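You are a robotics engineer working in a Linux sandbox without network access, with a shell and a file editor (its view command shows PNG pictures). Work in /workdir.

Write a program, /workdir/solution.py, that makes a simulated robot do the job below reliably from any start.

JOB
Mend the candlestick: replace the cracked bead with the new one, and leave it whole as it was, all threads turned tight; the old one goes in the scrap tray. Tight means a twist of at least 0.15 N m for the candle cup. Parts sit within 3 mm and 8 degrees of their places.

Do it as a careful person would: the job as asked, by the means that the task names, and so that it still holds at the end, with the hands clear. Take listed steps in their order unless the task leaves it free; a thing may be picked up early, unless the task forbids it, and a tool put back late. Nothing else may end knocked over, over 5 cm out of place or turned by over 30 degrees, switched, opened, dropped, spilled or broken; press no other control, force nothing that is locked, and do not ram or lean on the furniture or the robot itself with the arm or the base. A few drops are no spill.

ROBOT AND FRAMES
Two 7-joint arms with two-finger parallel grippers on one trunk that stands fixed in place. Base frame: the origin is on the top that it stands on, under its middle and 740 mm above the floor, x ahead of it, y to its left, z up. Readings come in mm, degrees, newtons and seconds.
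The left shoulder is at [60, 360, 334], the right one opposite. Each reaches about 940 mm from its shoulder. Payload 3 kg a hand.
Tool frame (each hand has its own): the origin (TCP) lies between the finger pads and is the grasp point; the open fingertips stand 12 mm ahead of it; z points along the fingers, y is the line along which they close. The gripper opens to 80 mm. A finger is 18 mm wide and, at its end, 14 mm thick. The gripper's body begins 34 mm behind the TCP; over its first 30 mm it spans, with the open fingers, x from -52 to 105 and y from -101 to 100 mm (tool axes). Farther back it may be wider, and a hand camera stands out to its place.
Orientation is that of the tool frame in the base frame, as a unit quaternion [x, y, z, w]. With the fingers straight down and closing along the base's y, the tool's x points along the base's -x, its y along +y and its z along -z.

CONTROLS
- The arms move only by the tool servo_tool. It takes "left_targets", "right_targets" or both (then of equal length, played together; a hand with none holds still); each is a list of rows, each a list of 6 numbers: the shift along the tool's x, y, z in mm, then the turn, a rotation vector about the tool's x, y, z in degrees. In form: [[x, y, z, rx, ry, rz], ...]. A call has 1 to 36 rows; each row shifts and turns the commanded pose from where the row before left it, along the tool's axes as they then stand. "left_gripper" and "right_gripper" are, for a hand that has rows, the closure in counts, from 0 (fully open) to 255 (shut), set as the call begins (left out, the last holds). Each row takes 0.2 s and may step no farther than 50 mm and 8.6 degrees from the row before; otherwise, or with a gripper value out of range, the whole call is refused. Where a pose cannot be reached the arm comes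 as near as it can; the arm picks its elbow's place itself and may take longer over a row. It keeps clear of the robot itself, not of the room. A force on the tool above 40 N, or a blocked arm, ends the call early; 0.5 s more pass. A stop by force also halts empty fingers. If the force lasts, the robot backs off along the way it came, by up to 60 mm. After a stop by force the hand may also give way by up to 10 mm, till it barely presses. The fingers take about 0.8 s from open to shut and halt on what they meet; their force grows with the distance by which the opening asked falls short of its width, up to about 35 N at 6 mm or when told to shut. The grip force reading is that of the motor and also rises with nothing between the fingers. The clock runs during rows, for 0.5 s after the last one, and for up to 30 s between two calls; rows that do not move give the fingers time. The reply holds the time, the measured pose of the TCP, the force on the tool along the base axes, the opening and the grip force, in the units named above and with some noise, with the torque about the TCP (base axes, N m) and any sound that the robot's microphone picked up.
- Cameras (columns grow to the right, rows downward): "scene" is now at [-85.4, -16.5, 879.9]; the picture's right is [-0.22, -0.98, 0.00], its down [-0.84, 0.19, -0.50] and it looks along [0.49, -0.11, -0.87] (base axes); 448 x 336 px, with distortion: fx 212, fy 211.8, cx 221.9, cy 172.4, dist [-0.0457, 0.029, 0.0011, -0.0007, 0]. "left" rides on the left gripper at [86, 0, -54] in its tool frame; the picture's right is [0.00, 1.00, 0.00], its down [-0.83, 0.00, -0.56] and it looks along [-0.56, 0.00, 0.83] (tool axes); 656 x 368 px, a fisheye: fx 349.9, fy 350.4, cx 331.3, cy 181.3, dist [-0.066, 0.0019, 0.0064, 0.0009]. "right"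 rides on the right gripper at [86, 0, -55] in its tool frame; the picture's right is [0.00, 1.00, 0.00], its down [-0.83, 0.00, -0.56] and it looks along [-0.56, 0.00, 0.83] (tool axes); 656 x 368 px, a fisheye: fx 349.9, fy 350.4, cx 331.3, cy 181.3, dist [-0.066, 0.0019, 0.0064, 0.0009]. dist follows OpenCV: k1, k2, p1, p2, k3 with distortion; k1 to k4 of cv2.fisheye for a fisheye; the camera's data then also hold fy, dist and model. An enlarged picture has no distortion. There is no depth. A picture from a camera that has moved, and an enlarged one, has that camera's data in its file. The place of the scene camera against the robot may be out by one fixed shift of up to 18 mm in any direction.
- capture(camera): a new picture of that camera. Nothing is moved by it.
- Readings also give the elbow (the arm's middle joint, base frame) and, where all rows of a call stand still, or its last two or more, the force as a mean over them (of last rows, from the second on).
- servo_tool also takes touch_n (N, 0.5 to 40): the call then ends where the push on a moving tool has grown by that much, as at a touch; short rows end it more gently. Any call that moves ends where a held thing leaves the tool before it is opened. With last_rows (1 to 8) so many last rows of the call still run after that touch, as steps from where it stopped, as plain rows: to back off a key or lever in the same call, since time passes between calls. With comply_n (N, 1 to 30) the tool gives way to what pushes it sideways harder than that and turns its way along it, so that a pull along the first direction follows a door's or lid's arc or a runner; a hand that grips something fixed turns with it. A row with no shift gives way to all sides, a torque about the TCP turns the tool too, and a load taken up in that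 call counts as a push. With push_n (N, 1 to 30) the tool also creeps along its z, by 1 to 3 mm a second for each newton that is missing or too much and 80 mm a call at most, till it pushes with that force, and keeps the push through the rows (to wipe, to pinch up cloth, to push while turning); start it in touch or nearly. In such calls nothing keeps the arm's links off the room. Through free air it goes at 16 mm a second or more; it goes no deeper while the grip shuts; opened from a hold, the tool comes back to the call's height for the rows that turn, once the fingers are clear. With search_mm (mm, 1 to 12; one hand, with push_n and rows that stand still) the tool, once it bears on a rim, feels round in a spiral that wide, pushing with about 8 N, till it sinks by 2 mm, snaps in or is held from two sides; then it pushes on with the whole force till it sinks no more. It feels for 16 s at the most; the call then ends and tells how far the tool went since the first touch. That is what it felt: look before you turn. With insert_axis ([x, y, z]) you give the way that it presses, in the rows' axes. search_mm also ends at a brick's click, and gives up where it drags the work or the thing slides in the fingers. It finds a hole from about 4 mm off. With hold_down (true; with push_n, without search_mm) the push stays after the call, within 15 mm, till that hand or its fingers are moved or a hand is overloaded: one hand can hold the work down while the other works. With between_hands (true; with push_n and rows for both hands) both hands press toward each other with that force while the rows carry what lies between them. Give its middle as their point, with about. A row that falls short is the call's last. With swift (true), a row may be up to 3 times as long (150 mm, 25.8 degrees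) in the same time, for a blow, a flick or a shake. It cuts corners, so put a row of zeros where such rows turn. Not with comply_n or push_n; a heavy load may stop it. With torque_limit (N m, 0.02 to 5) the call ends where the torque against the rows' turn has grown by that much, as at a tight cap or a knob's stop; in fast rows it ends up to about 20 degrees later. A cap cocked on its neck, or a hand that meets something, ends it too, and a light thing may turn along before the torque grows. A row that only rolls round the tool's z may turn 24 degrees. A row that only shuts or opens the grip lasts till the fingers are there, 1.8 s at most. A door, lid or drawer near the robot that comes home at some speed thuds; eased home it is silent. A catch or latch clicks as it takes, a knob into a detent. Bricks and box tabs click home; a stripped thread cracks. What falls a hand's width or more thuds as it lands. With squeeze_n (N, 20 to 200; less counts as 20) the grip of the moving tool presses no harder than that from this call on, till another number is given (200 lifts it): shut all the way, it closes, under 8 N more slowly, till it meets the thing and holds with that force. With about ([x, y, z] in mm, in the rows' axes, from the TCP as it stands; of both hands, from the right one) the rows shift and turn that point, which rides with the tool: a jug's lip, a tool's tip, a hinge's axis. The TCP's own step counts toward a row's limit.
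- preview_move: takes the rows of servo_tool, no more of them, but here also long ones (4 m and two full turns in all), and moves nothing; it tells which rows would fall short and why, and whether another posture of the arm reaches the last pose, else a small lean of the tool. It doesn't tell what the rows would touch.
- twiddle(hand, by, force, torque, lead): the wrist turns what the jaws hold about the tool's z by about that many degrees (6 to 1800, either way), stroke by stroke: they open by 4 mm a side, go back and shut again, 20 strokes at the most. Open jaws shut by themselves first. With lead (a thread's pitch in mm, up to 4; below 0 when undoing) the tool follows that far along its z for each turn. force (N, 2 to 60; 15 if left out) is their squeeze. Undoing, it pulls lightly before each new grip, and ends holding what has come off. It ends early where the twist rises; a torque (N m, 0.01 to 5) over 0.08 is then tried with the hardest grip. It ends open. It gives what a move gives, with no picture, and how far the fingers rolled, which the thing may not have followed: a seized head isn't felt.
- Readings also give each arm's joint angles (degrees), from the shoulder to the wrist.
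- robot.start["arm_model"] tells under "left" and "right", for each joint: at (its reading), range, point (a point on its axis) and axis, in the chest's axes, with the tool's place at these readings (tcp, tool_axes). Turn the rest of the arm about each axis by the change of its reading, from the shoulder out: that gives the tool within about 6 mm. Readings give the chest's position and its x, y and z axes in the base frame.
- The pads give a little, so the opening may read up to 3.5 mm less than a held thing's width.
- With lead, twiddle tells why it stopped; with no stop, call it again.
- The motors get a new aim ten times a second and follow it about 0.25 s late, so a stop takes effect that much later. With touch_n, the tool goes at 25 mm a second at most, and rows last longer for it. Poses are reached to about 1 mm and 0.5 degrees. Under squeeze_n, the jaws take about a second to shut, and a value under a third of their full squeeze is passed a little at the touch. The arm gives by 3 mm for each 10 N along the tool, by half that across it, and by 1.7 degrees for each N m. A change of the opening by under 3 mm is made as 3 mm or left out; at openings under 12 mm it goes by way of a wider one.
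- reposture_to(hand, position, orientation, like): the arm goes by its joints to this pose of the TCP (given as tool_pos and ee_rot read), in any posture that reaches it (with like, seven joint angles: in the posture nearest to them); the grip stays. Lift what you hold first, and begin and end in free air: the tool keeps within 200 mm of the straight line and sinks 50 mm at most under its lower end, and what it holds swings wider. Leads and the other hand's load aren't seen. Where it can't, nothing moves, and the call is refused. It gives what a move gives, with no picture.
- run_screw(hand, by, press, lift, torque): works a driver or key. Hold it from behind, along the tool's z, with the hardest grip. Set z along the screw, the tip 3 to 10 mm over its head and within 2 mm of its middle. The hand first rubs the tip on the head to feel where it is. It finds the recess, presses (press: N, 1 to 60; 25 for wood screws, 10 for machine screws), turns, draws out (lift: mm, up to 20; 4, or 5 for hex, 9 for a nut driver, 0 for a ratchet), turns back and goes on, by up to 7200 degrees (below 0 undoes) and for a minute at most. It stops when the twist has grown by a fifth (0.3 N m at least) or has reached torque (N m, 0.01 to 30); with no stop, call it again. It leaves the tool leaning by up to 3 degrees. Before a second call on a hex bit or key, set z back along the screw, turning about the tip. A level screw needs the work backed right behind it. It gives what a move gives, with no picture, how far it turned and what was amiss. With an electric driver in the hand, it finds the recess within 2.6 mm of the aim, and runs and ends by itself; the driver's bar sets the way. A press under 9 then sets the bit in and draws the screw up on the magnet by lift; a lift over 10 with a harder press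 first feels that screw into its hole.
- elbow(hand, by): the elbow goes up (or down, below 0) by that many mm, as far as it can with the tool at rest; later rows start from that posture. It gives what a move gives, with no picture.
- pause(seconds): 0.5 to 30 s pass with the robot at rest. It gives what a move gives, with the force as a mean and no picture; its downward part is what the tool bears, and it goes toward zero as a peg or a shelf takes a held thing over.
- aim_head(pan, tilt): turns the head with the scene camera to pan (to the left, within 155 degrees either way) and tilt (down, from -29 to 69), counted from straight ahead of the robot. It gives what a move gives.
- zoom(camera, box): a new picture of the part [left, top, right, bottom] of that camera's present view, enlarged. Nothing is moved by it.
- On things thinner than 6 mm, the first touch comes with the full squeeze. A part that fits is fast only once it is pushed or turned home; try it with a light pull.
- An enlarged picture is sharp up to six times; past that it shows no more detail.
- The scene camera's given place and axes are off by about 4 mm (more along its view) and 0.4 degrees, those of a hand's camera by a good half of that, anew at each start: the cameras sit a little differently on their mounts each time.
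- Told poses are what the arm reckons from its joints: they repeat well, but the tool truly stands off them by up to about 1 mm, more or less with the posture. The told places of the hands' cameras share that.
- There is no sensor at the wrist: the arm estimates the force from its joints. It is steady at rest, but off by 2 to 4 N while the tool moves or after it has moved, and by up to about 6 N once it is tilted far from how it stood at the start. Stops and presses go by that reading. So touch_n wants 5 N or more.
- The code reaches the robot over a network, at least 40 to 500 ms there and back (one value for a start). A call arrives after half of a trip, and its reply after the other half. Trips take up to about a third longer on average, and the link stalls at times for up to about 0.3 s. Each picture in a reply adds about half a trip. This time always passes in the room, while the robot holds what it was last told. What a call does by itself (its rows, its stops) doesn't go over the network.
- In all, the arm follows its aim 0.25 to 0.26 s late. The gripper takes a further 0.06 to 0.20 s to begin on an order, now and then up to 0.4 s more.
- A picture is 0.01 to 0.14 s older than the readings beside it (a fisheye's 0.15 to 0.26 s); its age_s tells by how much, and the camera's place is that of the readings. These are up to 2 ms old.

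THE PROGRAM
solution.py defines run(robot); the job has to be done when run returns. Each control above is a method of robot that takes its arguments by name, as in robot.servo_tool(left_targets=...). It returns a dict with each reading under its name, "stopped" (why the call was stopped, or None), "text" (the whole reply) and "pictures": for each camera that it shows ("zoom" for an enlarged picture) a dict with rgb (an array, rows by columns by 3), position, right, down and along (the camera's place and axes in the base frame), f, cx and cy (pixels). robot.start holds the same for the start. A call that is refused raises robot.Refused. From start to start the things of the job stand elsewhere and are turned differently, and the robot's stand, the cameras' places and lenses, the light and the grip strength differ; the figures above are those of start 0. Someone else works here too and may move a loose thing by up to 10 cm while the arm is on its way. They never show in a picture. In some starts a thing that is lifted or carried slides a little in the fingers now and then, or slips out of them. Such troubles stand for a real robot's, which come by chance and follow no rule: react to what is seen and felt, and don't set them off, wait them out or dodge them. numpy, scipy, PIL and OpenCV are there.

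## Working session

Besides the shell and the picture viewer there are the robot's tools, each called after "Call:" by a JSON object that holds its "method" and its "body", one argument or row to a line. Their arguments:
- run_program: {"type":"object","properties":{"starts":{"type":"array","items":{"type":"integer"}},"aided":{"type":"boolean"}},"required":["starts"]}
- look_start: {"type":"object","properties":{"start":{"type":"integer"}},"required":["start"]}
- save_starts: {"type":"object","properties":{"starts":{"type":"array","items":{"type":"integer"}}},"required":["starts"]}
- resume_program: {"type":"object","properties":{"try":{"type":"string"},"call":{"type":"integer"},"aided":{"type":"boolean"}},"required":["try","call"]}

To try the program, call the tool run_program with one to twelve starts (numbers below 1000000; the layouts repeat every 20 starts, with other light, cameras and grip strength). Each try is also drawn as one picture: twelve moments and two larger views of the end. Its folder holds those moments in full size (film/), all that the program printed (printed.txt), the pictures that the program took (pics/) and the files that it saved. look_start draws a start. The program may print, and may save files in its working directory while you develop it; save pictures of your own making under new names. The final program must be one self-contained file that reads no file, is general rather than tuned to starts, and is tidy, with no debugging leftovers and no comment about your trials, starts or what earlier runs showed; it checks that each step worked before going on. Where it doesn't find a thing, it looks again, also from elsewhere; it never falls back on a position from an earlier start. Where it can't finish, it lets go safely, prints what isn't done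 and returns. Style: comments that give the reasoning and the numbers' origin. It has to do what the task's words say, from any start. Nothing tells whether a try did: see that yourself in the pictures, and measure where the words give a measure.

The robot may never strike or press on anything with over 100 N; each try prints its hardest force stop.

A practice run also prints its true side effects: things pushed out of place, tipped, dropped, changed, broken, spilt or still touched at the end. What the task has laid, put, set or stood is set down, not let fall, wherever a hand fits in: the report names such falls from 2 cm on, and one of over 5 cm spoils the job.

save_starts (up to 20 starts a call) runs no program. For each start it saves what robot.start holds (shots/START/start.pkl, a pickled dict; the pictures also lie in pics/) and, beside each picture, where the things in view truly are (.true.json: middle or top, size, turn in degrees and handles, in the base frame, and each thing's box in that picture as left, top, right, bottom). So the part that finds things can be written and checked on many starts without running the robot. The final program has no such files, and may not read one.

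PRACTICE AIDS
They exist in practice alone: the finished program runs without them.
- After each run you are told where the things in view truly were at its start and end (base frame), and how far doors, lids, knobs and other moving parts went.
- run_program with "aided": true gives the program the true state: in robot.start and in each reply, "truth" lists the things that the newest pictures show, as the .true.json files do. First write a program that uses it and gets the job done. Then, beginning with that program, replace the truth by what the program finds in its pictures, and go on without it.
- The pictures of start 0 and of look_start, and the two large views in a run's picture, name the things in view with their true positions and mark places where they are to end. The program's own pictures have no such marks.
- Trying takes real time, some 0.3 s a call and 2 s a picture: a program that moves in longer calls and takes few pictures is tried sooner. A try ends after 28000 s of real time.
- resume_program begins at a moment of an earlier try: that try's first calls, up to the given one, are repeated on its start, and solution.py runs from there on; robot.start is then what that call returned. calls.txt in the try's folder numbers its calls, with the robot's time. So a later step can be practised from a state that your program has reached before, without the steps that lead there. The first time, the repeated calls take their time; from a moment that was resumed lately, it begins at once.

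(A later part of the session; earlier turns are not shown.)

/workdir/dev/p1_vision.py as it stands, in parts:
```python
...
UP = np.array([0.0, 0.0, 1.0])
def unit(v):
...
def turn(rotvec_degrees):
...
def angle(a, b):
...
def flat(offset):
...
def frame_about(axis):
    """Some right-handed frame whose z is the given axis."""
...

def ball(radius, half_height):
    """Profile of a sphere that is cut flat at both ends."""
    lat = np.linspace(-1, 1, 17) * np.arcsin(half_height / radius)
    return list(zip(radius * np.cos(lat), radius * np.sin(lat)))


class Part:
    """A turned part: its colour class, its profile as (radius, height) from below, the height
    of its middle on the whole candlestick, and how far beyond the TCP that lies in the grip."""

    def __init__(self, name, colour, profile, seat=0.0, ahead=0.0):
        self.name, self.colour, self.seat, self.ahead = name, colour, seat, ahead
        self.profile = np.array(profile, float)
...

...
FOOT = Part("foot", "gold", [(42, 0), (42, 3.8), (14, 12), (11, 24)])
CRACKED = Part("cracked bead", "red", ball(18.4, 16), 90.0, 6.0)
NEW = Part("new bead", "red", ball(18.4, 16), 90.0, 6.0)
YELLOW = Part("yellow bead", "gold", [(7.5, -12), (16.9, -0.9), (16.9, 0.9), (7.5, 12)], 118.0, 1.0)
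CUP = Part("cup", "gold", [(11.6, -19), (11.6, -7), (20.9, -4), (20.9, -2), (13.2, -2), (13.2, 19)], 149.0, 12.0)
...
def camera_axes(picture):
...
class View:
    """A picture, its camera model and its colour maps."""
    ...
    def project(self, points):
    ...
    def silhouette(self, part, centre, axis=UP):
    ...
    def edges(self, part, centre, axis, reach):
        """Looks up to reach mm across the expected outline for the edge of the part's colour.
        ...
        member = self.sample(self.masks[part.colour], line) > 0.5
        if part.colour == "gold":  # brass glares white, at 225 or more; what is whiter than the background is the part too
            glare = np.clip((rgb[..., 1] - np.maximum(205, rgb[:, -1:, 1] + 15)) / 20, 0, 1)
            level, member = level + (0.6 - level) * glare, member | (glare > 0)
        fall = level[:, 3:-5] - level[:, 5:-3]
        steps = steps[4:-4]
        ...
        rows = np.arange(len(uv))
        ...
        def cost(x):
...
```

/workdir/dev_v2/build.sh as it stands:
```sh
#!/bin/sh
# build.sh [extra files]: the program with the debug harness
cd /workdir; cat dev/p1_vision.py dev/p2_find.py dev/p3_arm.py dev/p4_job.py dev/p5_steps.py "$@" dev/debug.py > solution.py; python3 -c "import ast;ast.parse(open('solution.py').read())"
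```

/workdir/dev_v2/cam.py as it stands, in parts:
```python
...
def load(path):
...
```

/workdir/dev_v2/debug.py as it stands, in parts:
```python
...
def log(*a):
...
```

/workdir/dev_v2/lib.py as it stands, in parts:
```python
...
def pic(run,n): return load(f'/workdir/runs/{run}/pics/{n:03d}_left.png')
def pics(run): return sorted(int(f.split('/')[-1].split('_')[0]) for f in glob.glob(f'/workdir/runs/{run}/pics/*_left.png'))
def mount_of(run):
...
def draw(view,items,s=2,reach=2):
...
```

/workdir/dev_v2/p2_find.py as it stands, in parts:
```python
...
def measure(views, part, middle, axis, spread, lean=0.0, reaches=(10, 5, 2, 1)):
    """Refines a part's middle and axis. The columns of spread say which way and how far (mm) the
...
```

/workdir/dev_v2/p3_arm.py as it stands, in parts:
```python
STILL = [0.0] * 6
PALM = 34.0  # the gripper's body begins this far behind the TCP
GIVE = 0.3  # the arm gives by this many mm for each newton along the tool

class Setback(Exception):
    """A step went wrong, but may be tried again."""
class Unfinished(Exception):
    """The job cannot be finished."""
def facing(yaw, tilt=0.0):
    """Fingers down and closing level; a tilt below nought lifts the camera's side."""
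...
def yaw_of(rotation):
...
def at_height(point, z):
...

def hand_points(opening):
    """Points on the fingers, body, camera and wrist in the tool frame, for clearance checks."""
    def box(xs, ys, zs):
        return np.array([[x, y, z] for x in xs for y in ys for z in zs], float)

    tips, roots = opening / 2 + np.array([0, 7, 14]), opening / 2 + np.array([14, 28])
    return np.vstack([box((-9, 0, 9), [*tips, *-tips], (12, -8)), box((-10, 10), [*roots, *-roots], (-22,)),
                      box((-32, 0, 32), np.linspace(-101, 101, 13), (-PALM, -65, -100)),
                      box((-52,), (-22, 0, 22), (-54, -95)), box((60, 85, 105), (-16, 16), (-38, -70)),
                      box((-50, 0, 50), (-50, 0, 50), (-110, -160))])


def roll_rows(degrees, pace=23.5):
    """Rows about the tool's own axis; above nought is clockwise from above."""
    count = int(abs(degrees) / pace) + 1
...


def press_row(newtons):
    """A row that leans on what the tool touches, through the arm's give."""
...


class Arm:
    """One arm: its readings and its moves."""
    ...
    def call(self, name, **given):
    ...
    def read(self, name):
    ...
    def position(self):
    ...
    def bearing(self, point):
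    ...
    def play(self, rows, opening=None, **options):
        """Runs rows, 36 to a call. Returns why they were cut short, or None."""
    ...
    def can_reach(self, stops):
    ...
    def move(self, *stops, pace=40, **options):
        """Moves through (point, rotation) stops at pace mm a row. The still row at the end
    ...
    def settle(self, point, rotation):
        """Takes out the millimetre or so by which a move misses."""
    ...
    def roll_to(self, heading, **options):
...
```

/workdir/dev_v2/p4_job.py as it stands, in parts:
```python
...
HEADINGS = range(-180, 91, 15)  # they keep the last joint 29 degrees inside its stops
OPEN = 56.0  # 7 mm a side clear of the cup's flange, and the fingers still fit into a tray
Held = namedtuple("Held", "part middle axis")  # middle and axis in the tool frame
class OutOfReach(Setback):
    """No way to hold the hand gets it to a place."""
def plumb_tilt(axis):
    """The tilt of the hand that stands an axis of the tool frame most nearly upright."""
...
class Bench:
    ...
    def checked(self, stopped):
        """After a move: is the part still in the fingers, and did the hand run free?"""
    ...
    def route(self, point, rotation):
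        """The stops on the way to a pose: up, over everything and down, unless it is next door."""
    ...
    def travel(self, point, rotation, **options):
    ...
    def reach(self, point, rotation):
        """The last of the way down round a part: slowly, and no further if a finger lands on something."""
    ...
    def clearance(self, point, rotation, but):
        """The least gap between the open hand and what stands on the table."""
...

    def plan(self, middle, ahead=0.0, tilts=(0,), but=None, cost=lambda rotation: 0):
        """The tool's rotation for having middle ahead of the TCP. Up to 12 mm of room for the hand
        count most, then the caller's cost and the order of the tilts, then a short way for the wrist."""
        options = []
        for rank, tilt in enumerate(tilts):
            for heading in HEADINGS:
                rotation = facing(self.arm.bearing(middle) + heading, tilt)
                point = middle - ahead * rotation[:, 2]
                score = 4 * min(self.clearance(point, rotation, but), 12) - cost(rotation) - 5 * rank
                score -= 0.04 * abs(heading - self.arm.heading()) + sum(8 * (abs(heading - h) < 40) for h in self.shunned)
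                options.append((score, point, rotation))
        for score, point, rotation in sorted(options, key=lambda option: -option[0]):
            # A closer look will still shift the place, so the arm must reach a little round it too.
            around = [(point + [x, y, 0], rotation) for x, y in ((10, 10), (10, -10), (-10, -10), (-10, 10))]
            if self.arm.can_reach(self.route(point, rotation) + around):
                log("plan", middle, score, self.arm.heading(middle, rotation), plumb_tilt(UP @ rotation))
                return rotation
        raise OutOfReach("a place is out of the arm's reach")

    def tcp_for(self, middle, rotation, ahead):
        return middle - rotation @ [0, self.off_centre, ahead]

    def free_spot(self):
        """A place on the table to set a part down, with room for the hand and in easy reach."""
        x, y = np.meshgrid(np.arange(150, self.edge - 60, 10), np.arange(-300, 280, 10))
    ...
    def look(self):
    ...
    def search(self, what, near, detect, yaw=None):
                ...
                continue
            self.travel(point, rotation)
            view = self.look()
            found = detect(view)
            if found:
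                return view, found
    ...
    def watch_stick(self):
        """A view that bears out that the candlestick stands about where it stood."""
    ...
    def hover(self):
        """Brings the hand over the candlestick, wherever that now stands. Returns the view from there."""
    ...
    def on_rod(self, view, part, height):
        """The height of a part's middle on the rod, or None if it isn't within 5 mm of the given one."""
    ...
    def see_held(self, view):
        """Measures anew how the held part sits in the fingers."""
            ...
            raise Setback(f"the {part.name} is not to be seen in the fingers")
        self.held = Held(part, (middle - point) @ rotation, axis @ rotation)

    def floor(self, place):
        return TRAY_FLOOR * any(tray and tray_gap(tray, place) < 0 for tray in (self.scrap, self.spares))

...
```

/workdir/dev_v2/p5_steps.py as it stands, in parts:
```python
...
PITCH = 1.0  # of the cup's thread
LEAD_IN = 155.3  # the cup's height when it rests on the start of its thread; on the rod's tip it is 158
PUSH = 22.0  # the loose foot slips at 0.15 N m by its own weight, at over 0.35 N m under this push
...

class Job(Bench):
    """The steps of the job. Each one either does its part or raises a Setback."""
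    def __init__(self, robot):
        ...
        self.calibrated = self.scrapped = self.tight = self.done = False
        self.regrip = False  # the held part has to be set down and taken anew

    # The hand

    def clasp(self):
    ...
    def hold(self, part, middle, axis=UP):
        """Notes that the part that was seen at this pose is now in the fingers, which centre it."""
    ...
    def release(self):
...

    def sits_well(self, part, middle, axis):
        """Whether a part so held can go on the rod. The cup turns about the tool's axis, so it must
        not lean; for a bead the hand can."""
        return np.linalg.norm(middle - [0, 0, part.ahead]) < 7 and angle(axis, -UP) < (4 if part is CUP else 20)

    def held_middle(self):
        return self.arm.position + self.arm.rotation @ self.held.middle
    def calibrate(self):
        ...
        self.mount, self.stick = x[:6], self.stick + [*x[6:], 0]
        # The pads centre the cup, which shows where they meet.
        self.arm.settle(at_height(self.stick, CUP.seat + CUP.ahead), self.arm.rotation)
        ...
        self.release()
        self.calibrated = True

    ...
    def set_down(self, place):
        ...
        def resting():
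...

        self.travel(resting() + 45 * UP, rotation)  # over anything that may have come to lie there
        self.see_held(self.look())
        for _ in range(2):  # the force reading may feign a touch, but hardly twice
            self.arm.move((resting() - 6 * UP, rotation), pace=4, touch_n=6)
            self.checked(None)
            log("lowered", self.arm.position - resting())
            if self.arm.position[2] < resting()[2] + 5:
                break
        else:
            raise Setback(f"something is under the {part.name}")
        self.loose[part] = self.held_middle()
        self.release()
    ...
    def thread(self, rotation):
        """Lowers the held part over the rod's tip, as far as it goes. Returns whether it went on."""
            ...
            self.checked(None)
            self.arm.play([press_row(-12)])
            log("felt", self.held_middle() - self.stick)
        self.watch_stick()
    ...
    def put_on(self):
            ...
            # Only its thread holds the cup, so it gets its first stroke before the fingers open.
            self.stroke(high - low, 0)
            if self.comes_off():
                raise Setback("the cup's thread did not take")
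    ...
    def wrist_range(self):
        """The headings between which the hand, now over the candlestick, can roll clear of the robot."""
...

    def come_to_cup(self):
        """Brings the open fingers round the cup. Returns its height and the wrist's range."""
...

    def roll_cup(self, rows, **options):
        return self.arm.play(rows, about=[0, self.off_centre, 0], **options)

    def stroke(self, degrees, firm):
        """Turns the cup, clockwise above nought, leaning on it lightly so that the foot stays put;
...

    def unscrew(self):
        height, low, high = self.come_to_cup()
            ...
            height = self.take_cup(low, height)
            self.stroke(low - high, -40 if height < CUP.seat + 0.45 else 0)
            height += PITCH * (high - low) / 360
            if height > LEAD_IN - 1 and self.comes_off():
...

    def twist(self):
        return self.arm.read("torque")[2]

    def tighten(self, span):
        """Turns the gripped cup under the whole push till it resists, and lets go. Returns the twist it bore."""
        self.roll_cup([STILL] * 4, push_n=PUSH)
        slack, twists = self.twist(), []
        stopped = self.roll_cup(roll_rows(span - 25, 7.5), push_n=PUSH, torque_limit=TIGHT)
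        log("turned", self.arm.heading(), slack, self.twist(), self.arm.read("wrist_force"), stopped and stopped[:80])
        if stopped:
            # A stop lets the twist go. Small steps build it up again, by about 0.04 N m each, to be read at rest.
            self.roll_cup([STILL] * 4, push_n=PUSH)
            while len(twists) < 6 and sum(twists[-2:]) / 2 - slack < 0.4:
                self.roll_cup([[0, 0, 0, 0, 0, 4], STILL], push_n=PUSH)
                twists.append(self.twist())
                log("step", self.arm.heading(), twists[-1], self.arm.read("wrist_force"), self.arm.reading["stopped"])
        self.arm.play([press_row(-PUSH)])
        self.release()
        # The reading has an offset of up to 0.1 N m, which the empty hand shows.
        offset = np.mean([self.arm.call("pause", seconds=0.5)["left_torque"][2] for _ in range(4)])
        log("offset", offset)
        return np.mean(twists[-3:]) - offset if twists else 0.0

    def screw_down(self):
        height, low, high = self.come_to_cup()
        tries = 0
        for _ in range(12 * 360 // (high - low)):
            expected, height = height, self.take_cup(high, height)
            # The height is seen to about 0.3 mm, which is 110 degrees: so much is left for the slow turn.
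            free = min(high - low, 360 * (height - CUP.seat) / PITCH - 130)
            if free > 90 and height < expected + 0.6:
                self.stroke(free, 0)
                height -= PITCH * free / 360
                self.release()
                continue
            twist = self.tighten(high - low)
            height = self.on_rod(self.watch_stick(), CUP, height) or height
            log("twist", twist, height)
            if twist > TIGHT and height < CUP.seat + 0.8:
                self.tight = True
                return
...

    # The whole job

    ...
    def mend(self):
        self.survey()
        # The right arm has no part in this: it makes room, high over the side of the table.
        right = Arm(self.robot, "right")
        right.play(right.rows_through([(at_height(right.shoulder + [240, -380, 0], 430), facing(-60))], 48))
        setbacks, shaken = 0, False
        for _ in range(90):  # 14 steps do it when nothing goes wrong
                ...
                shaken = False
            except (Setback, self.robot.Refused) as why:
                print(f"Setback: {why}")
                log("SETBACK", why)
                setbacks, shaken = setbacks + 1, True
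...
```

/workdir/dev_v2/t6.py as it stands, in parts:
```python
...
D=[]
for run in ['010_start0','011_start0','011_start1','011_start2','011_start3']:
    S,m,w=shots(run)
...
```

```bash
cd /workdir && python3 - <<'EOF'
p='dev/p1_vision.py'; s=open(p).read()
old=s[s.index('        if part.colour == "gold":  # brass glares'):s.index("        fall = level[:, 3:-5]")]
new='''        if part.colour == "gold":  # brass may glare white, over 205 where the wood has 100 to 200
            background, peak = rgb[:, -1:, 1], rgb[..., 1].max(1, keepdims=True)
            glare = np.clip((rgb[..., 1] - background) / (peak - background + 1), 0, 1)
            glare *= peak > np.maximum(205, background + 20)
            level, member = level + (0.6 - level) * glare, member | (glare > 0.5)
'''
open(p,'w').write(s.replace(old,new))
EOF
python3 /tmp/a.py | sed -n '1,8p;14,17p;24,30p;40,42p'
cat > /tmp/b.py <<'EOF'
exec(open('/workdir/dev/lib.py').read())
run='013_start3'; m=mount_of(run); ns=pics(run)
wood=View(pic(run,ns[1])).wood
import pickle
st=load(f'/workdir/runs/{run}/pics/000_left.png'); S=pickle.load(open('/workdir/shots/3/start.pkl','rb'))
R0=Rotation.from_quat(S['left_ee_rot']).as_matrix(); ax=camera_axes(st); tic=((np.array(S['left_tool_pos'])-st['position'])@ax, ax.T@R0)
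ims=[]
for n,part,mid in ((124,CUP,[0,-.5,11.4]),(408,CUP,[0,-.5,12.4]),(244,NEW,[1.4,-.5,6.5]),(236,NEW,None)):
    v=View(pic(run,n),wood,m); ax=camera_axes(v.picture); P=v.picture['position']+ax@tic[0]; R=ax@tic[1]
    c=P+R@mid if mid else np.array([322.6,-297.6,20])
    for sp,le in (([.05,1,2],0),([6,1,6],0),([6,1,6],.15)):
        c1,a1,s=measure([v],part,c,UP,R@np.diag(sp),le,(5,2,1)); print(n,((c1-P)@R).round(2),np.degrees(a1@R)[:2].round(2),round(s,2))
    ims.append(draw(v,[(part,c1,a1)],3)[600:, 650:1350])
cv2.imwrite('/tmp/b.png',np.vstack([np.hstack(ims[:2]),np.hstack(ims[2:])]))
EOF
python3 /tmp/b.py
```

```text
013_start1   7   [200.  -3. 249.]   256.8 -62.7 0.67 | 148.86 0.77   256.6 -62.7 0.79 | 148.94 0.77
013_start1   11   [170. -58. 249.]   256.8 -62.4 0.69 | 148.88 0.74   256.9 -62.4 0.78 | 148.80 0.74
013_start1   13   [303.  -0. 250.]   256.5 -62.4 0.78 | 149.73 0.67   256.5 -62.4 0.78 | 149.82 0.84
013_start1   16   [ 287. -145.  250.]   256.6 -62.4 0.69 | 148.77 0.74   256.5 -62.5 0.79 | 148.85 0.74
013_start1   18   [ 292. -140.  215.]   256.6 -62.6 0.72 | 149.04 0.80   256.5 -62.7 0.82 | 149.06 0.80
013_start1   24   [ 290. -139.  215.]   256.6 -62.3 0.73 | 149.04 0.38   256.5 -62.4 0.81 | 149.09 0.47
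013_start1   28   [ 290. -140.  249.]   256.4 -62.4 0.68 | 148.63 0.74   256.4 -62.5 0.78 | 148.71 0.75
013_start1   34   [ 291. -138.  215.]   256.6 -62.2 0.73 | 149.12 0.76   256.6 -62.4 0.81 | 149.16 0.77
013_start1   375   [338. -43. 214.]   257.7 -64.2 0.81 | 147.61 0.31   257.7 -64.2 0.81 | 148.99 0.70
013_start1   378   [372. 173. 248.]   256.3 -63.7 0.66 | 148.80 0.34   256.3 -63.7 0.77 | 148.87 0.34
013_start1   381   [340. -50. 249.]   257.7 -64.5 0.78 | 147.72 0.17   257.7 -64.5 0.78 | 148.70 0.70
013_start1   384   [341. -50. 248.]   257.9 -63.7 0.78 | 146.93 0.27   257.9 -63.7 0.78 | 148.98 0.72
013_start3   7   [175.  23. 246.]   231.6 -49.6 0.63 | 148.99 0.67   231.5 -49.6 0.80 | 149.06 0.77
013_start3   11   [142. -32. 246.]   231.6 -49.8 0.73 | 148.92 0.73   231.6 -49.8 0.81 | 148.89 0.74
013_start3   14   [278.  21. 246.]   231.5 -49.6 0.80 | 149.12 0.61   231.5 -49.6 0.80 | 149.18 0.75
013_start3   16   [ 257. -123.  246.]   231.3 -49.8 0.67 | 149.04 0.78   231.3 -49.9 0.78 | 149.10 0.78
013_start3   19   [ 264. -128.  212.]   231.3 -49.6 0.72 | 148.96 0.77   231.3 -49.7 0.83 | 148.98 0.78
013_start3   23   [ 262. -128.  212.]   230.7 -49.6 0.72 | 149.00 0.40   230.6 -49.7 0.82 | 149.06 0.42
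013_start3   28   [ 263. -129.  246.]   230.8 -50.0 0.68 | 148.88 0.74   230.8 -50.1 0.80 | 148.95 0.74
013_start3   503   [307. -15. 211.]   241.9 -65.8 0.81 | 148.66 0.43   241.9 -65.8 0.81 | 148.99 0.70
013_start3   506   [ 164. -100.  211.]   241.7 -66.0 0.67 | 148.81 0.81   242.0 -66.0 0.81 | 148.67 0.81
013_start3   524   [182. -10. 210.]   244.5 -68.9 0.68 | 148.71 0.78   244.4 -68.9 0.82 | 148.70 0.78
124 [-0.   -0.54 11.35] [0.06 0.15] 0.61
124 [-0.24 -0.53 11.56] [0.06 0.15] 0.62
124 [-0.21 -0.55 11.49] [1.34 0.02] 0.61
408 [ 1.000e-02 -7.800e-01  1.262e+01] [0.07 0.21] 0.62
408 [ 0.96 -0.6  11.9 ] [0.07 0.21] 0.59
408 [ 0.96 -0.58 11.87] [ 1.28 -0.04] 0.57
244 [ 1.4  -0.57  6.55] [ 0.21 -0.19] 0.87
244 [ 1.46 -0.57  6.46] [ 0.21 -0.19] 0.87
244 [ 2.34 -0.59  6.08] [12.4  -1.14] 0.89
236 [ 0.16 -0.6   4.67] [ 0.15 -0.23] 0.72
236 [ 0.05 -0.61  4.76] [ 0.15 -0.23] 0.72
236 [ 1.04 -0.39  5.11] [-10.52   1.82] 0.76
```

View /tmp/b.png

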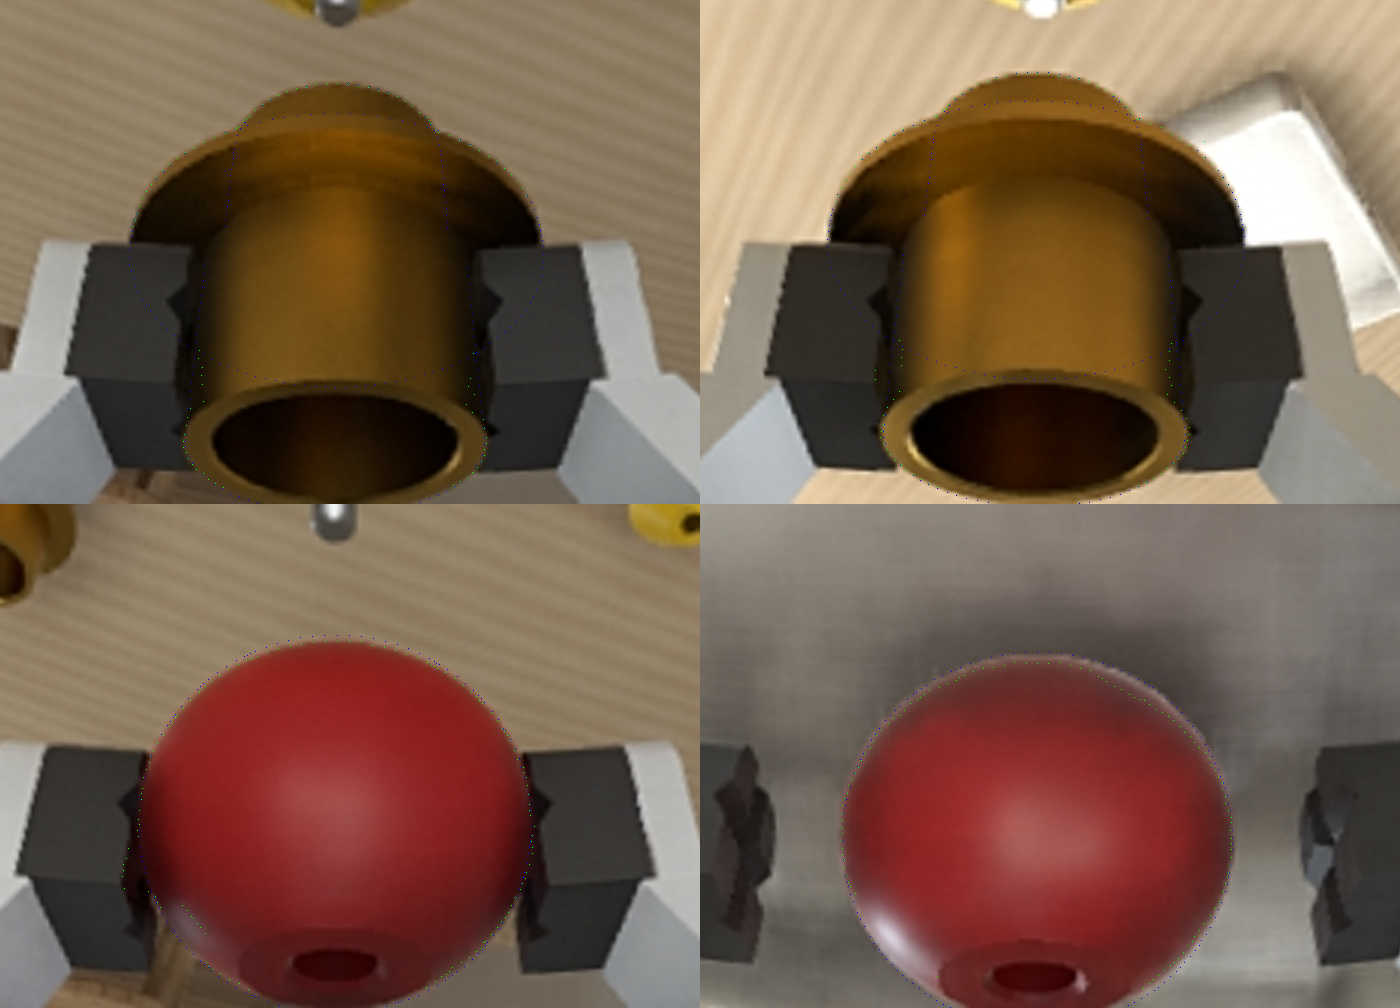

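```bash
cd /workdir && grep -h "held new\|pick new\|held yellow\|pick yellow\|off_centre" runs/013_start1/log.txt | cut -c1-120 | sed 's/||.*//'; ls runs/013_start1/pics | grep png | sed -n 28,45p | tr '\n' ' '; cat >> dev/lib.py <<'EOF'
import pickle
def tool_pose(run,view):
    st=load(f'/workdir/runs/{run}/pics/000_left.png'); S=pickle.load(open(f'/workdir/shots/{int(run.split("start")[1])%20}/start.pkl','rb'))
    R0=Rotation.from_quat(S['left_ee_rot']).as_matrix(); ax=camera_axes(st); tic=((np.array(S['left_tool_pos'])-st['position'])@ax, ax.T@R0)
    ax=camera_axes(view.picture); return view.picture['position']+ax@tic[0], ax@tic[1]
EOF
cat > /tmp/b.py <<'EOF'
exec(open('/workdir/dev/lib.py').read())
def ell(a,c,h=16):
    lat=np.linspace(-1,1,17)*np.arcsin(min(h/c,1)); return list(zip(a*np.cos(lat),c*np.sin(lat)))
for run in ('013_start3','013_start1','011_start0','011_start1','011_start2','011_start3'):
    m=mount_of(run); ns=pics(run); wood=View(pic(run,ns[1])).wood
    for n in ns:
        v=View(pic(run,n),wood,m); P,R=tool_pose(run,v)
        if P[2]<150 or R[2,2]>-.99: continue
        c=P+R@[0,-.3,6.5]; sil=v.silhouette(NEW,c)
        if v.masks['red'][sil].mean()<.85: continue
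        best=[]
        for a in (18.2,18.5,18.8,19.1):
            for cc in (17,17.5,18,18.5,19):
                part=Part('x','red',ell(a,cc)); c1,_,s=measure([v],part,c,UP,R@np.diag([.01,1,2]),0,(3,1))
                loc,uv,nr,sh=v.edges(part,c1,UP,1); miss=((v.project(c1+loc@frame_about(UP).T)-uv)*nr).sum(1)
                best.append((np.mean(np.log1p((miss/.6)**2)),a,cc,((c1-P)@R).round(2),round(s,2)))
        best.sort(key=lambda b:b[0]); print(run,n,[(round(b[0],2),*b[1:]) for b in best[:2]])
EOF
python3 /tmp/b.py 2>&1 | sed 's/np.float64//g;s/array//g'
```

```text
21 19.7 off_centre 0.13 0.39 
121 156.0 held yellow bead [[0.54 -0.13 0.07] [0.06 0.25] 0.86] [[0.62 -0.15 -0.01] [0.39 0.70] 0.85] 
124 159.2 held yellow bead [[0.55 -0.09 0.14] [0.06 0.24] 0.90] [[0.73 -0.12 0.00] [0.29 0.66] 0.90] 
162 202.6 pick new bead [301.41 -309.01 18.95] [0.00 0.00 1.00] 0.89 
164 206.5 pick new bead [301.12 -308.99 19.62] [0.00 0.00 1.00] 0.29 
176 218.6 pick new bead [300.89 -308.92 19.56] [0.00 0.00 1.00] 0.99 
178 222.6 pick new bead [300.71 -308.97 20.01] [0.00 0.00 1.00] 0.47 
185 231.2 held new bead [[0.80 -0.07 6.08] [0.44 0.19] 0.71] [[1.06 -0.09 5.91] [0.44 0.19] 0.73] 
188 232.4 held new bead [[0.80 -0.07 6.07] [0.44 0.20] 0.75] [[1.04 -0.11 5.90] [0.44 0.20] 0.78] 
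201 244.7 pick yellow bead [379.80 -9.26 11.98] [0.00 0.00 1.00] 1.00 
203 248.4 pick yellow bead [379.80 -9.44 12.51] [0.00 0.00 1.00] 0.70 
210 256.5 held yellow bead [[1.10 -0.12 0.04] [0.30 -0.13] 0.80] [[0.79 -0.14 0.26] [0.08 0.18] 0.82] 
213 257.9 held yellow bead [[1.10 -0.17 0.09] [0.29 -0.14] 0.85] [[0.64 -0.15 0.43] [0.23 -0.11] 0.85] 
148_left.png 155_left.png 158_left.png 162_left.png 170_left.png 174_left.png 177_left.png 184_left.png 187_left.png 191_left.png 193_left.png 200_left.png 203_left.png 206_left.png 208_left.png 216_left.png 219_left.png 223_left.png 013_start3 244 [((0.39), 19.1, 17.5, ([-0.  , -0.58,  7.46]), (0.9)), ((0.4), 19.1, 18, ([-0.  , -0.61,  7.4 ]), (0.88))]
013_start3 247 [((0.37), 19.1, 18, ([-0.  , -0.6 ,  7.44]), (0.88)), ((0.48), 18.8, 18, ([ 0.  , -0.53,  7.56]), (0.88))]
013_start1 216 [((0.42), 19.1, 18, ([-0.  , -0.15,  6.37]), (0.91)), ((0.5), 19.1, 17.5, ([-0.  , -0.13,  6.36]), (0.92))]
013_start1 219 [((0.39), 19.1, 18, ([-0.  , -0.15,  6.37]), (0.92)), ((0.45), 19.1, 17.5, ([ 0.  , -0.11,  6.31]), (0.93))]
011_start0 165 [((0.45), 18.8, 17.5, ([-0.  , -0.09,  5.63]), (0.84)), ((0.61), 18.8, 18, ([-0. , -0.1,  5.5]), (0.82))]
011_start0 167 [((0.39), 18.8, 17.5, ([-0.  , -0.1 ,  5.62]), (0.82)), ((0.57), 18.8, 19, ([-0.  , -0.13,  4.91]), (0.64))]
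011_start1 158 [((0.62), 18.8, 17.5, ([ 0.  , -0.17,  4.8 ]), (0.91)), ((0.63), 18.8, 18, ([ 0.  , -0.23,  4.75]), (0.89))]
011_start1 160 [((0.65), 18.8, 18, ([-0.  , -0.21,  4.76]), (0.92)), ((0.68), 18.8, 17.5, ([ 0.  , -0.17,  4.79]), (0.92))]
011_start2 160 [((0.48), 18.8, 17.5, ([ 0.  , -0.75,  5.73]), (0.83)), ((0.52), 18.8, 18, ([-0.  , -0.69,  5.65]), (0.83))]
011_start2 162 [((0.52), 18.8, 17.5, ([ 0.  , -0.76,  5.69]), (0.86)), ((0.59), 18.8, 18, ([ 0.  , -0.71,  5.59]), (0.83))]
011_start3 166 [((0.56), 18.8, 18, ([-0.  , -0.71,  5.75]), (0.93)), ((0.68), 18.8, 17.5, ([ 0.  , -0.69,  5.86]), (0.9))]
011_start3 168 [((0.52), 18.8, 18, ([-0.  , -0.7 ,  5.75]), (0.93)), ((0.66), 18.8, 17.5, ([ 0.  , -0.7 ,  5.82]), (0.91))]
011_start3 172 [((0.63), 18.8, 18, ([-0.  , -0.68,  5.52]), (0.93)), ((0.64), 18.8, 17.5, ([ 0.  , -0.7 ,  5.67]), (0.9))]
011_start3 174 [((0.62), 18.8, 18, ([-0.  , -0.68,  5.51]), (0.93)), ((0.68), 19.1, 17.5, ([-0.  , -0.73,  5.48]), (0.92))]
011_start3 177 [((0.61), 18.8, 18, ([-0.  , -0.7 ,  5.42]), (0.95)), ((0.71), 18.8, 17.5, ([-0.  , -0.69,  5.54]), (0.91))]
011_start3 180 [((0.57), 18.8, 18, ([-0.  , -0.69,  5.45]), (0.95)), ((0.66), 18.8, 17.5, ([ 0.  , -0.69,  5.55]), (0.92))]
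```

```bash
cd /workdir && cat > /tmp/c.py <<'EOF'
exec(open('/workdir/dev/lib.py').read())
S=pickle.load(open('/workdir/shots/17/start.pkl','rb')); model=S['arm_model']['right']
for angles in ([35,-20,-80,95,-20,85,0],[35,-20,-70,120,-20,70,0],[35,-20,-75,115,-20,72,0],[35,-15,-75,115,-15,70,0]):
    point=np.array(S['right_tool_pos'])-S['chest position']; rot=Rotation.from_quat(S['right_ee_rot']).as_matrix()
    for at,pivot,axis,goal in list(zip(model['at'],model['point'],model['axis'],angles))[::-1]:
        sw=turn(np.multiply(axis,goal-at)); point,rot=pivot+sw@(point-pivot),sw@rot
    print(angles,(point+S['chest position']).round(),rot[:,2].round(2))
# yellow / red under the cup
def ell(a,c,h=16):
    lat=np.linspace(-1,1,17)*np.arcsin(min(h/c,1)); return list(zip(a*np.cos(lat),c*np.sin(lat)))
RED=Part('r','red',ell(18.8,17.7))
for run,g in (('013_start1',(257,-62)),('013_start3',(235,-57)),('011_start0',(407,-84)),('011_start2',None)):
    ns=pics(run); m=mount_of(run); wood=View(pic(run,ns[1])).wood
    for n in ns[4:17]+(ns[-20:-14] if '013' in run else []):
        v=View(pic(run,n),wood,m); P,R=tool_pose(run,v)
        if not 160<P[2]<185: continue
        p,_,s=measure([v],FOOT,at_height(P,0),UP,np.diag([30,30,0]),reaches=(10,4,2,1))
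        if s<.4: continue
        out=[]
        for part,h in ((YELLOW,118),(RED,90)):
            for dh in (0,3):
                c,_,t=measure([v],part,at_height(p,h+dh),UP,np.diag([.6,.6,3]),reaches=(5,2,1)); out.append(f"{c[2]:.1f} {t:.2f}")
        print(run,n,round(P[2],1),*out,sep=' | ')
EOF
python3 /tmp/c.py
```

```text
[35, -20, -80, 95, -20, 85, 0] [ 360. -839.  504.] [ 0.04 -0.05 -1.  ]
[35, -20, -70, 120, -20, 70, 0] [ 445. -701.  362.] [-0.02  0.02 -1.  ]
[35, -20, -75, 115, -20, 72, 0] [ 420. -753.  382.] [-0.    0.01 -1.  ]
[35, -15, -75, 115, -15, 70, 0] [ 437. -743.  378.] [-0.    0.01 -1.  ]
013_start1 | 18 | 160.5 | 117.7 0.54 | 117.8 0.54 | 89.8 0.43 | 90.3 0.41
013_start1 | 24 | 160.8 | 117.5 0.54 | 117.7 0.54 | 89.9 0.42 | 90.4 0.40
013_start1 | 34 | 160.0 | 117.7 0.54 | 117.8 0.54 | 89.9 0.43 | 90.4 0.40
013_start1 | 44 | 161.3 | 117.7 0.54 | 117.9 0.54 | 89.9 0.42 | 90.4 0.40
013_start1 | 54 | 162.2 | 117.8 0.55 | 117.9 0.55 | 89.8 0.44 | 90.4 0.40
013_start1 | 61 | 162.5 | 117.9 0.56 | 118.1 0.56 | 90.1 0.43 | 90.6 0.41
013_start1 | 70 | 163.4 | 117.7 0.57 | 117.9 0.57 | 89.9 0.42 | 90.5 0.38
013_start1 | 80 | 164.1 | 117.7 0.58 | 117.9 0.58 | 90.0 0.40 | 90.6 0.39
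013_start1 | 90 | 164.6 | 117.5 0.59 | 117.6 0.59 | 89.9 0.40 | 90.4 0.36
013_start1 | 98 | 165.3 | 117.7 0.58 | 117.9 0.58 | 89.9 0.43 | 90.5 0.41
013_start1 | 110 | 166.5 | 117.8 0.58 | 117.9 0.58 | 90.0 0.43 | 90.6 0.39
013_start1 | 280 | 166.5 | 117.2 0.60 | 117.4 0.60 | 90.2 0.62 | 90.5 0.62
013_start1 | 293 | 165.7 | 117.8 0.57 | 117.9 0.57 | 90.1 0.61 | 90.4 0.62
013_start1 | 302 | 165.7 | 117.5 0.58 | 117.7 0.58 | 90.1 0.62 | 90.4 0.62
013_start1 | 311 | 164.6 | 118.0 0.56 | 118.2 0.56 | 90.2 0.63 | 90.5 0.64
013_start1 | 319 | 163.9 | 117.8 0.53 | 118.0 0.53 | 90.0 0.63 | 90.3 0.63
013_start3 | 19 | 161.1 | 117.8 0.56 | 117.9 0.56 | 89.4 0.58 | 89.9 0.57
013_start3 | 23 | 160.4 | 117.7 0.56 | 117.8 0.56 | 89.3 0.59 | 89.8 0.58
013_start3 | 34 | 161.3 | 117.9 0.56 | 118.0 0.56 | 89.3 0.59 | 89.8 0.59
013_start3 | 43 | 161.9 | 118.2 0.56 | 118.3 0.56 | 89.6 0.59 | 90.1 0.57
013_start3 | 53 | 162.2 | 118.0 0.55 | 118.2 0.55 | 89.5 0.58 | 90.0 0.58
013_start3 | 64 | 163.2 | 118.0 0.59 | 118.1 0.58 | 89.5 0.59 | 90.1 0.55
013_start3 | 74 | 164.1 | 117.9 0.57 | 118.0 0.57 | 89.5 0.58 | 90.1 0.56
013_start3 | 85 | 164.0 | 117.9 0.59 | 118.0 0.59 | 89.6 0.59 | 90.2 0.55
013_start3 | 95 | 165.6 | 118.0 0.58 | 118.1 0.58 | 89.5 0.59 | 90.1 0.57
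013_start3 | 102 | 165.9 | 117.9 0.61 | 118.0 0.61 | 89.7 0.57 | 90.3 0.55
013_start3 | 115 | 167.1 | 117.8 0.61 | 117.9 0.61 | 89.5 0.58 | 90.2 0.56
013_start3 | 412 | 176.7 | 117.9 0.64 | 118.0 0.65 | 89.9 0.63 | 90.3 0.63
013_start3 | 417 | 166.9 | 117.8 0.58 | 117.9 0.58 | 89.9 0.61 | 90.2 0.62
013_start3 | 430 | 165.9 | 117.9 0.60 | 118.0 0.60 | 89.9 0.64 | 90.2 0.63
011_start0 | 17 | 160.6 | 117.7 0.57 | 117.7 0.57 | 89.5 0.52 | 89.9 0.52
011_start0 | 20 | 160.7 | 117.7 0.57 | 117.8 0.57 | 89.5 0.51 | 89.9 0.52
011_start0 | 30 | 161.9 | 117.8 0.54 | 118.0 0.54 | 89.4 0.52 | 90.0 0.51
011_start0 | 40 | 162.3 | 118.1 0.57 | 118.3 0.57 | 89.6 0.54 | 90.2 0.54
011_start0 | 48 | 164.0 | 117.7 0.56 | 117.9 0.56 | 89.4 0.52 | 90.0 0.50
011_start0 | 59 | 164.0 | 117.8 0.58 | 117.9 0.58 | 89.3 0.56 | 89.9 0.54
011_start0 | 69 | 164.5 | 118.0 0.58 | 118.2 0.58 | 89.5 0.57 | 90.1 0.57
011_start0 | 79 | 166.0 | 117.9 0.58 | 118.1 0.58 | 89.5 0.56 | 90.1 0.56
011_start0 | 89 | 165.6 | 117.9 0.58 | 118.0 0.59 | 89.4 0.54 | 90.0 0.52
011_start0 | 101 | 167.4 | 117.9 0.59 | 118.1 0.59 | 89.6 0.53 | 90.2 0.51
011_start2 | 17 | 160.9 | 117.7 0.55 | 117.9 0.54 | 90.1 0.45 | 90.5 0.43
011_start2 | 19 | 161.1 | 117.9 0.56 | 118.0 0.56 | 90.1 0.45 | 90.6 0.42
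011_start2 | 29 | 162.2 | 117.9 0.54 | 118.1 0.54 | 89.9 0.45 | 90.5 0.43
011_start2 | 39 | 162.7 | 117.8 0.57 | 118.0 0.57 | 90.1 0.43 | 90.6 0.39
011_start2 | 47 | 162.9 | 118.0 0.56 | 118.1 0.56 | 90.1 0.45 | 90.6 0.42
011_start2 | 57 | 163.8 | 118.1 0.58 | 118.2 0.58 | 90.3 0.45 | 90.7 0.43
011_start2 | 67 | 165.1 | 118.1 0.57 | 118.3 0.57 | 90.2 0.44 | 90.7 0.41
011_start2 | 77 | 166.1 | 118.0 0.57 | 118.2 0.57 | 90.2 0.41 | 90.8 0.39
011_start2 | 87 | 166.3 | 118.0 0.59 | 118.2 0.59 | 90.2 0.40 | 90.7 0.38
011_start2 | 100 | 166.4 | 118.1 0.61 | 118.2 0.61 | 90.2 0.42 | 90.7 0.40
```

```bash
cd /workdir && python3 - <<'EOF'
def sub(p, old, new):
    s=open(p).read(); assert s.count(old)==1, (p, old[:60], s.count(old)); open(p,'w').write(s.replace(old,new))
def between(p, a, b, new):
    s=open(p).read(); i=s.index(a); j=s.index(b,i); open(p,'w').write(s[:i]+new+s[j:])
p='dev/p1_vision.py'
between(p,'def ball(','class Part:','''def oval(radius, pole, half_height):
    """Profile of an ellipsoid that is cut flat at both ends."""
    lat = np.linspace(-1, 1, 17) * np.arcsin(half_height / pole)
    return list(zip(radius * np.cos(lat), pole * np.sin(lat)))


''')
sub(p,'CRACKED = Part("cracked bead", "red", ball(18.4, 16)','CRACKED = Part("cracked bead", "red", oval(18.8, 17.7, 16)')
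sub(p,'NEW = Part("new bead", "red", ball(18.4, 16)','NEW = Part("new bead", "red", oval(18.8, 17.7, 16)')

p='dev/p3_arm.py'
sub(p,'GIVE = 0.3  # the arm gives by this many mm for each newton along the tool','GIVE = 0.35  # arm and pads give by this many mm for each newton along the tool')
between(p,'def hand_points(','def roll_rows(','''def hand_points(opening):
    """Points on the fingers, body, camera and wrist in the tool frame, for clearance checks. The
    fingertips' way inward counts too, or a tray's wall could be gripped along with a part."""
    def box(xs, ys, zs):
        return np.array([[x, y, z] for x in xs for y in ys for z in zs], float)

    tips, roots = np.linspace(12, opening / 2 + 14, 7), opening / 2 + np.array([14, 28])
    return np.vstack([box((-9, 0, 9), [*tips, *-tips], (12, -8)), box((-10, 10), [*roots, *-roots], (-22,)),
                      box((-32, 0, 32), np.linspace(-101, 101, 13), (-PALM, -65, -100)),
                      box((-52,), (-22, 0, 22), (-54, -95)), box((60, 85, 105), (-16, 16), (-38, -70)),
                      box((-50, 0, 50), (-50, 0, 50), (-110, -160))])


''')
between(p,'def press_row(','class Arm:','')
s=open(p).read()
s+='''
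    def press(self, newtons):
        """Leans on what the tool touches by so much more, through the arm's give. Under the load the
        arm also sags outward by a fifth as much, which is made up for lest it drag the foot along."""
        shift = GIVE * newtons * (unit(at_height(self.shoulder - self.position, 0)) / 5 - UP)
        return self.play([[*shift @ self.rotation, 0, 0, 0]])

    def raise_elbow(self):
        """The elbow swings aside for a cramped pose and stays there, where it may meet the room."""
        if abs(((self.read("elbow") - self.shoulder) @ turn(self.bearing(self.position) * UP))[1]) > 90:
            self.call("elbow", hand=self.side, by=200)

    def fold(self, angles):
        """Goes from the starting posture to the one with these joint angles."""
        model, chest = self.robot.start["arm_model"][self.side], self.robot.start["chest position"]
        point, rotation = self.position - chest, self.rotation
        for pivot, axis, now, then in reversed(list(zip(model["point"], model["axis"], model["at"], angles))):
            swing = turn(np.multiply(axis, then - now))
            point, rotation = pivot + swing @ (point - pivot), swing @ rotation
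        self.call("reposture_to", hand=self.side, position=(point + chest).tolist(),
                  orientation=Rotation.from_matrix(rotation).as_quat().tolist(), like=list(angles))
'''
open(p,'w').write(s)

p='dev/p4_job.py'
between(p,'    def plan(','    def tcp_for(','''    def plan(self, middle, ahead=0.0, tilts=(0,), but=None, cost=lambda rotation: 0):
        """The tool's rotation for having middle ahead of the TCP. Room for the hand counts most, up
        to 12 mm, then the caller's cost and the order of the tilts, then an easy posture."""
        options = []
        for rank, tilt in enumerate(tilts):
            for heading in HEADINGS:
                rotation = facing(self.arm.bearing(middle) + heading, tilt)
                point = middle - ahead * rotation[:, 2]
                gap = self.clearance(point, rotation, but)
                # The wrist, 214 mm behind the TCP, can be 260 to 800 mm from its shoulder; near either end it is awkward.
                awkward = abs(flat(point - 214 * rotation[:, 2] - self.arm.shoulder) - 530) - 180
                score = 4 * min(gap, 12) - 300 * (gap < 1) - cost(rotation) - 5 * rank - 0.2 * max(awkward, 0)
                score -= 0.04 * abs(heading - self.arm.heading()) + sum(8 * (abs(heading - h) < 40) for h in self.shunned)
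                if awkward < 90:
                    options.append((score, point, rotation))
        for score, point, rotation in sorted(options, key=lambda option: -option[0]):
            # A closer look will still shift the place, so the arm must reach a little round it too.
            around = [(point + [x, y, 0], rotation) for x, y in ((10, 10), (10, -10), (-10, -10), (-10, 10))]
            if self.arm.can_reach(self.route(point, rotation) + around):
                log("plan", middle, score, self.arm.heading(middle, rotation), plumb_tilt(UP @ rotation), self.arm.read("joint angles"))
                return rotation
        raise OutOfReach("a place is out of the arm's reach")

''')
sub(p,'''            self.travel(point, rotation)
            view = self.look()
''','''            self.travel(point, rotation)
            self.arm.raise_elbow()
            view = self.look()
''')
sub(p,'''        self.held = Held(part, (middle - point) @ rotation, axis @ rotation)
''','''        self.held = Held(part, (middle - point) @ rotation, axis @ rotation)
        if part is CUP and self.sits_well(*self.held):
            self.off_centre = self.held.middle[1]
''')
sub(p,'''    def floor(self, place):''','''    def sits_well(self, part, middle, axis):
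        """Whether a part so held can go on the rod. The cup turns about the tool's axis, so it must
        not lean; for a bead the hand can."""
        return np.linalg.norm(middle - [0, 0, part.ahead]) < 7 and angle(axis, -UP) < (4 if part is CUP else 20)

    def floor(self, place):''')

p='dev/p5_steps.py'
between(p,'    def sits_well(','    def held_middle(','')
between(p,'PUSH = ','class Job(','''PUSH = 28.0  # the loose foot slips at 0.15 N m by its own weight, at about 0.4 N m under this push
STEADY = 16.0  # this push keeps the foot in its place while the thread runs free
STEP = 6.0  # degrees; once the cup is down, each such step adds 0.07 N m
TIGHT = 0.22  # the 0.15 N m that are asked for, and the error of a mean of six readings
PARKED = (35, -20, -75, 105, -20, 80, 0)  # the right arm leans away, the narrow side of its shoulder toward the work


''')
sub(p,'''        self.regrip = False  # the held part has to be set down and taken anew
''','''        self.regrip = False  # the held part has to be set down and taken anew
        self.twists = []  # the torque as read after each clockwise turn of the cup
''')
between(p,'        # The pads centre the cup, which shows','        self.calibrated = True','')
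between(p,'        self.travel(resting() + 45 * UP','        self.loose[part] = self.held_middle()','''        self.travel(resting() + 45 * UP, rotation)  # over anything that may have come to lie there
        self.see_held(self.look())
        # The force reading may feign a touch, but hardly twice. A stop comes 0.3 s late, so the end is slow.
        for gap, pace in ((4, 5), (4, 5), (-5, 1.2)):
            if self.arm.position[2] > resting()[2] + gap + 2:
                self.arm.move((resting() + gap * UP, rotation), pace=pace, touch_n=7)
                self.checked(None)
                log("lowered", self.arm.position - resting(), self.arm.read("wrist_force"))
        if self.arm.position[2] > resting()[2] + 6:
            raise Setback(f"something is under the {part.name}")
''')
sub(p,"            self.arm.play([press_row(-12)])\n","            self.arm.press(-12)\n")
sub(p,"            self.stroke(high - low, 0)\n","            self.stroke(high - low, 6)\n")
between(p,'    def stroke(','    def unscrew(','''    def stroke(self, degrees, push):
        """Turns the cup, clockwise above nought, leaning on it so that the foot stays put."""
        self.checked(self.arm.press(push))
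        self.checked(self.roll_cup(roll_rows(degrees, min(23.5, abs(degrees) / 6))))
        if degrees > 0:
            self.twists.append(self.arm.read("torque")[2])
        log("stroke", degrees, self.arm.read("wrist_force"), self.arm.read("torque")[2])
        self.checked(self.arm.press(PITCH * degrees / 360 / GIVE - push))

    def comes_off(self):
        """Tries the cup with a pull of 5 mm. If it is free, and so now held, the bead under it stays
        behind; if not, either the arm gives or the whole candlestick comes along."""
        before = self.arm.position[2]
        self.checked(self.arm.play([[0, 0, -1, 0, 0, 0]] * 5 + [STILL]))
        bead = self.on_rod(self.look(), YELLOW, YELLOW.seat + 2) or YELLOW.seat
        free = (self.arm.position[2] - before) - (bead - YELLOW.seat) > 2.5
        log("pull", self.arm.position[2] - before, bead, self.arm.read("wrist_force"))
        if free:
            self.hold(CUP, self.arm.position + self.arm.rotation @ [0, 0, CUP.ahead])
        else:
            self.checked(self.arm.play([[0, 0, 1.25, 0, 0, 0]] * 4))
        return free

''')
sub(p,'''            self.stroke(low - high, -40 if height < CUP.seat + 0.45 else 0)
''','''            if height < CUP.seat + 0.45:  # still tight: the first of the turn is slow, and under the whole push
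                self.stroke(-45, PUSH - 4)
            self.stroke(self.arm.heading() - high, STEADY)
''')
between(p,'    def twist(','    # The whole job','''    def twist(self):
        """How much the last six readings exceed those of the free thread. Each is off by about
        0.09 N m, anew after each move, so only a mean over several steps tells."""
        return np.mean(self.twists[-6:]) - np.median(self.twists[:-6]) if len(self.twists) > 11 else 0.0

    def tighten(self, span):
        """Turns the gripped cup step by step under the whole push, till it is fast or the wrist is at its end."""
        self.checked(self.arm.press(PUSH - 6))
        for _ in range(int(span / STEP)):
            self.checked(self.roll_cup([[0, 0, 0, 0, 0, STEP]], push_n=PUSH))
            self.twists.append(self.arm.read("torque")[2])
            log("step", self.arm.heading(), self.twists[-1], self.twist(), self.arm.read("wrist_force"), self.arm.position)
            if self.twist() > TIGHT:
                break
        self.checked(self.arm.press(-PUSH))
        log("eased", self.arm.read("wrist_force"))

    def screw_down(self):
        height, low, high = self.come_to_cup()
        slow = 0  # degrees turned in steps
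        for _ in range(12 * 360 // (high - low)):
            expected, height = height, self.take_cup(high, height)
            # The height is seen to about 0.3 mm, which is 110 degrees: so much is left for the steps.
            free = min(high - low, 360 * (height - CUP.seat) / PITCH - 130)
            if free > 60 and height < expected + 0.6:
                self.stroke(free, STEADY)
                height -= PITCH * free / 360
            else:
                self.tighten(high - low)
                slow += high - low
            self.release()
            if slow and self.twist() > TIGHT:
                self.checked(self.arm.roll_to(high))
                self.tight = self.cup_height(self.watch_stick(), height) < CUP.seat + 0.8
                log("twist", self.twist(), self.tight)
                if not self.tight:  # fast, but not down: it is cocked, and has to be started anew
                    self.unscrew()
                return
            if slow > 800 and height < CUP.seat + 0.45:
                raise Unfinished("the foot slips before the cup is tight")
        raise Setback("the cup does not go down")

''')
between(p,'    def come_to_cup(','    def roll_cup(','''    def cup_height(self, view, expected):
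        height = self.on_rod(view, CUP, expected)
        if height is None:
            raise Setback("the cup is not on the rod")
        return height

    def come_to_cup(self):
        """Brings the open fingers round the cup. Returns its height and the wrist's range."""
        height = self.cup_height(self.hover(), (CUP.seat + LEAD_IN) / 2)
        low, high = self.wrist_range()
        rotation = facing(yaw_of(self.arm.rotation))
        self.reach(self.tcp_for(at_height(self.stick, height), rotation, CUP.ahead), rotation)
        return height, low, high

    def take_cup(self, heading, height):
        """Winds the open hand back to a heading and grips the cup, wherever the last stroke has
        left the foot. Returns the cup's height."""
        self.checked(self.arm.roll_to(heading, opening=OPEN))
        height = self.cup_height(self.watch_stick(), height)
        rotation = facing(self.arm.bearing(self.stick) + heading)
        self.arm.settle(self.tcp_for(at_height(self.stick, height), rotation, CUP.ahead), rotation)
        self.clasp()
        return height

''')
between(p,'        # The right arm has no part in this','        setbacks, shaken','''        with suppress(self.robot.Refused):  # it has no part in the job, and only makes room
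            Arm(self.robot, "right").fold(PARKED)
''')
sub(p,"except (Setback, self.robot.Refused) as why:","except (Setback, self.robot.Refused, ValueError) as why:  # the last is a fit that has run wild")
EOF
sed -i 's/log("SETBACK", why)/log("SETBACK", repr(why))/' dev/p5_steps.py; sh dev/build.sh; grep -n "press_row" solution.py
```

```text
(no output)
```

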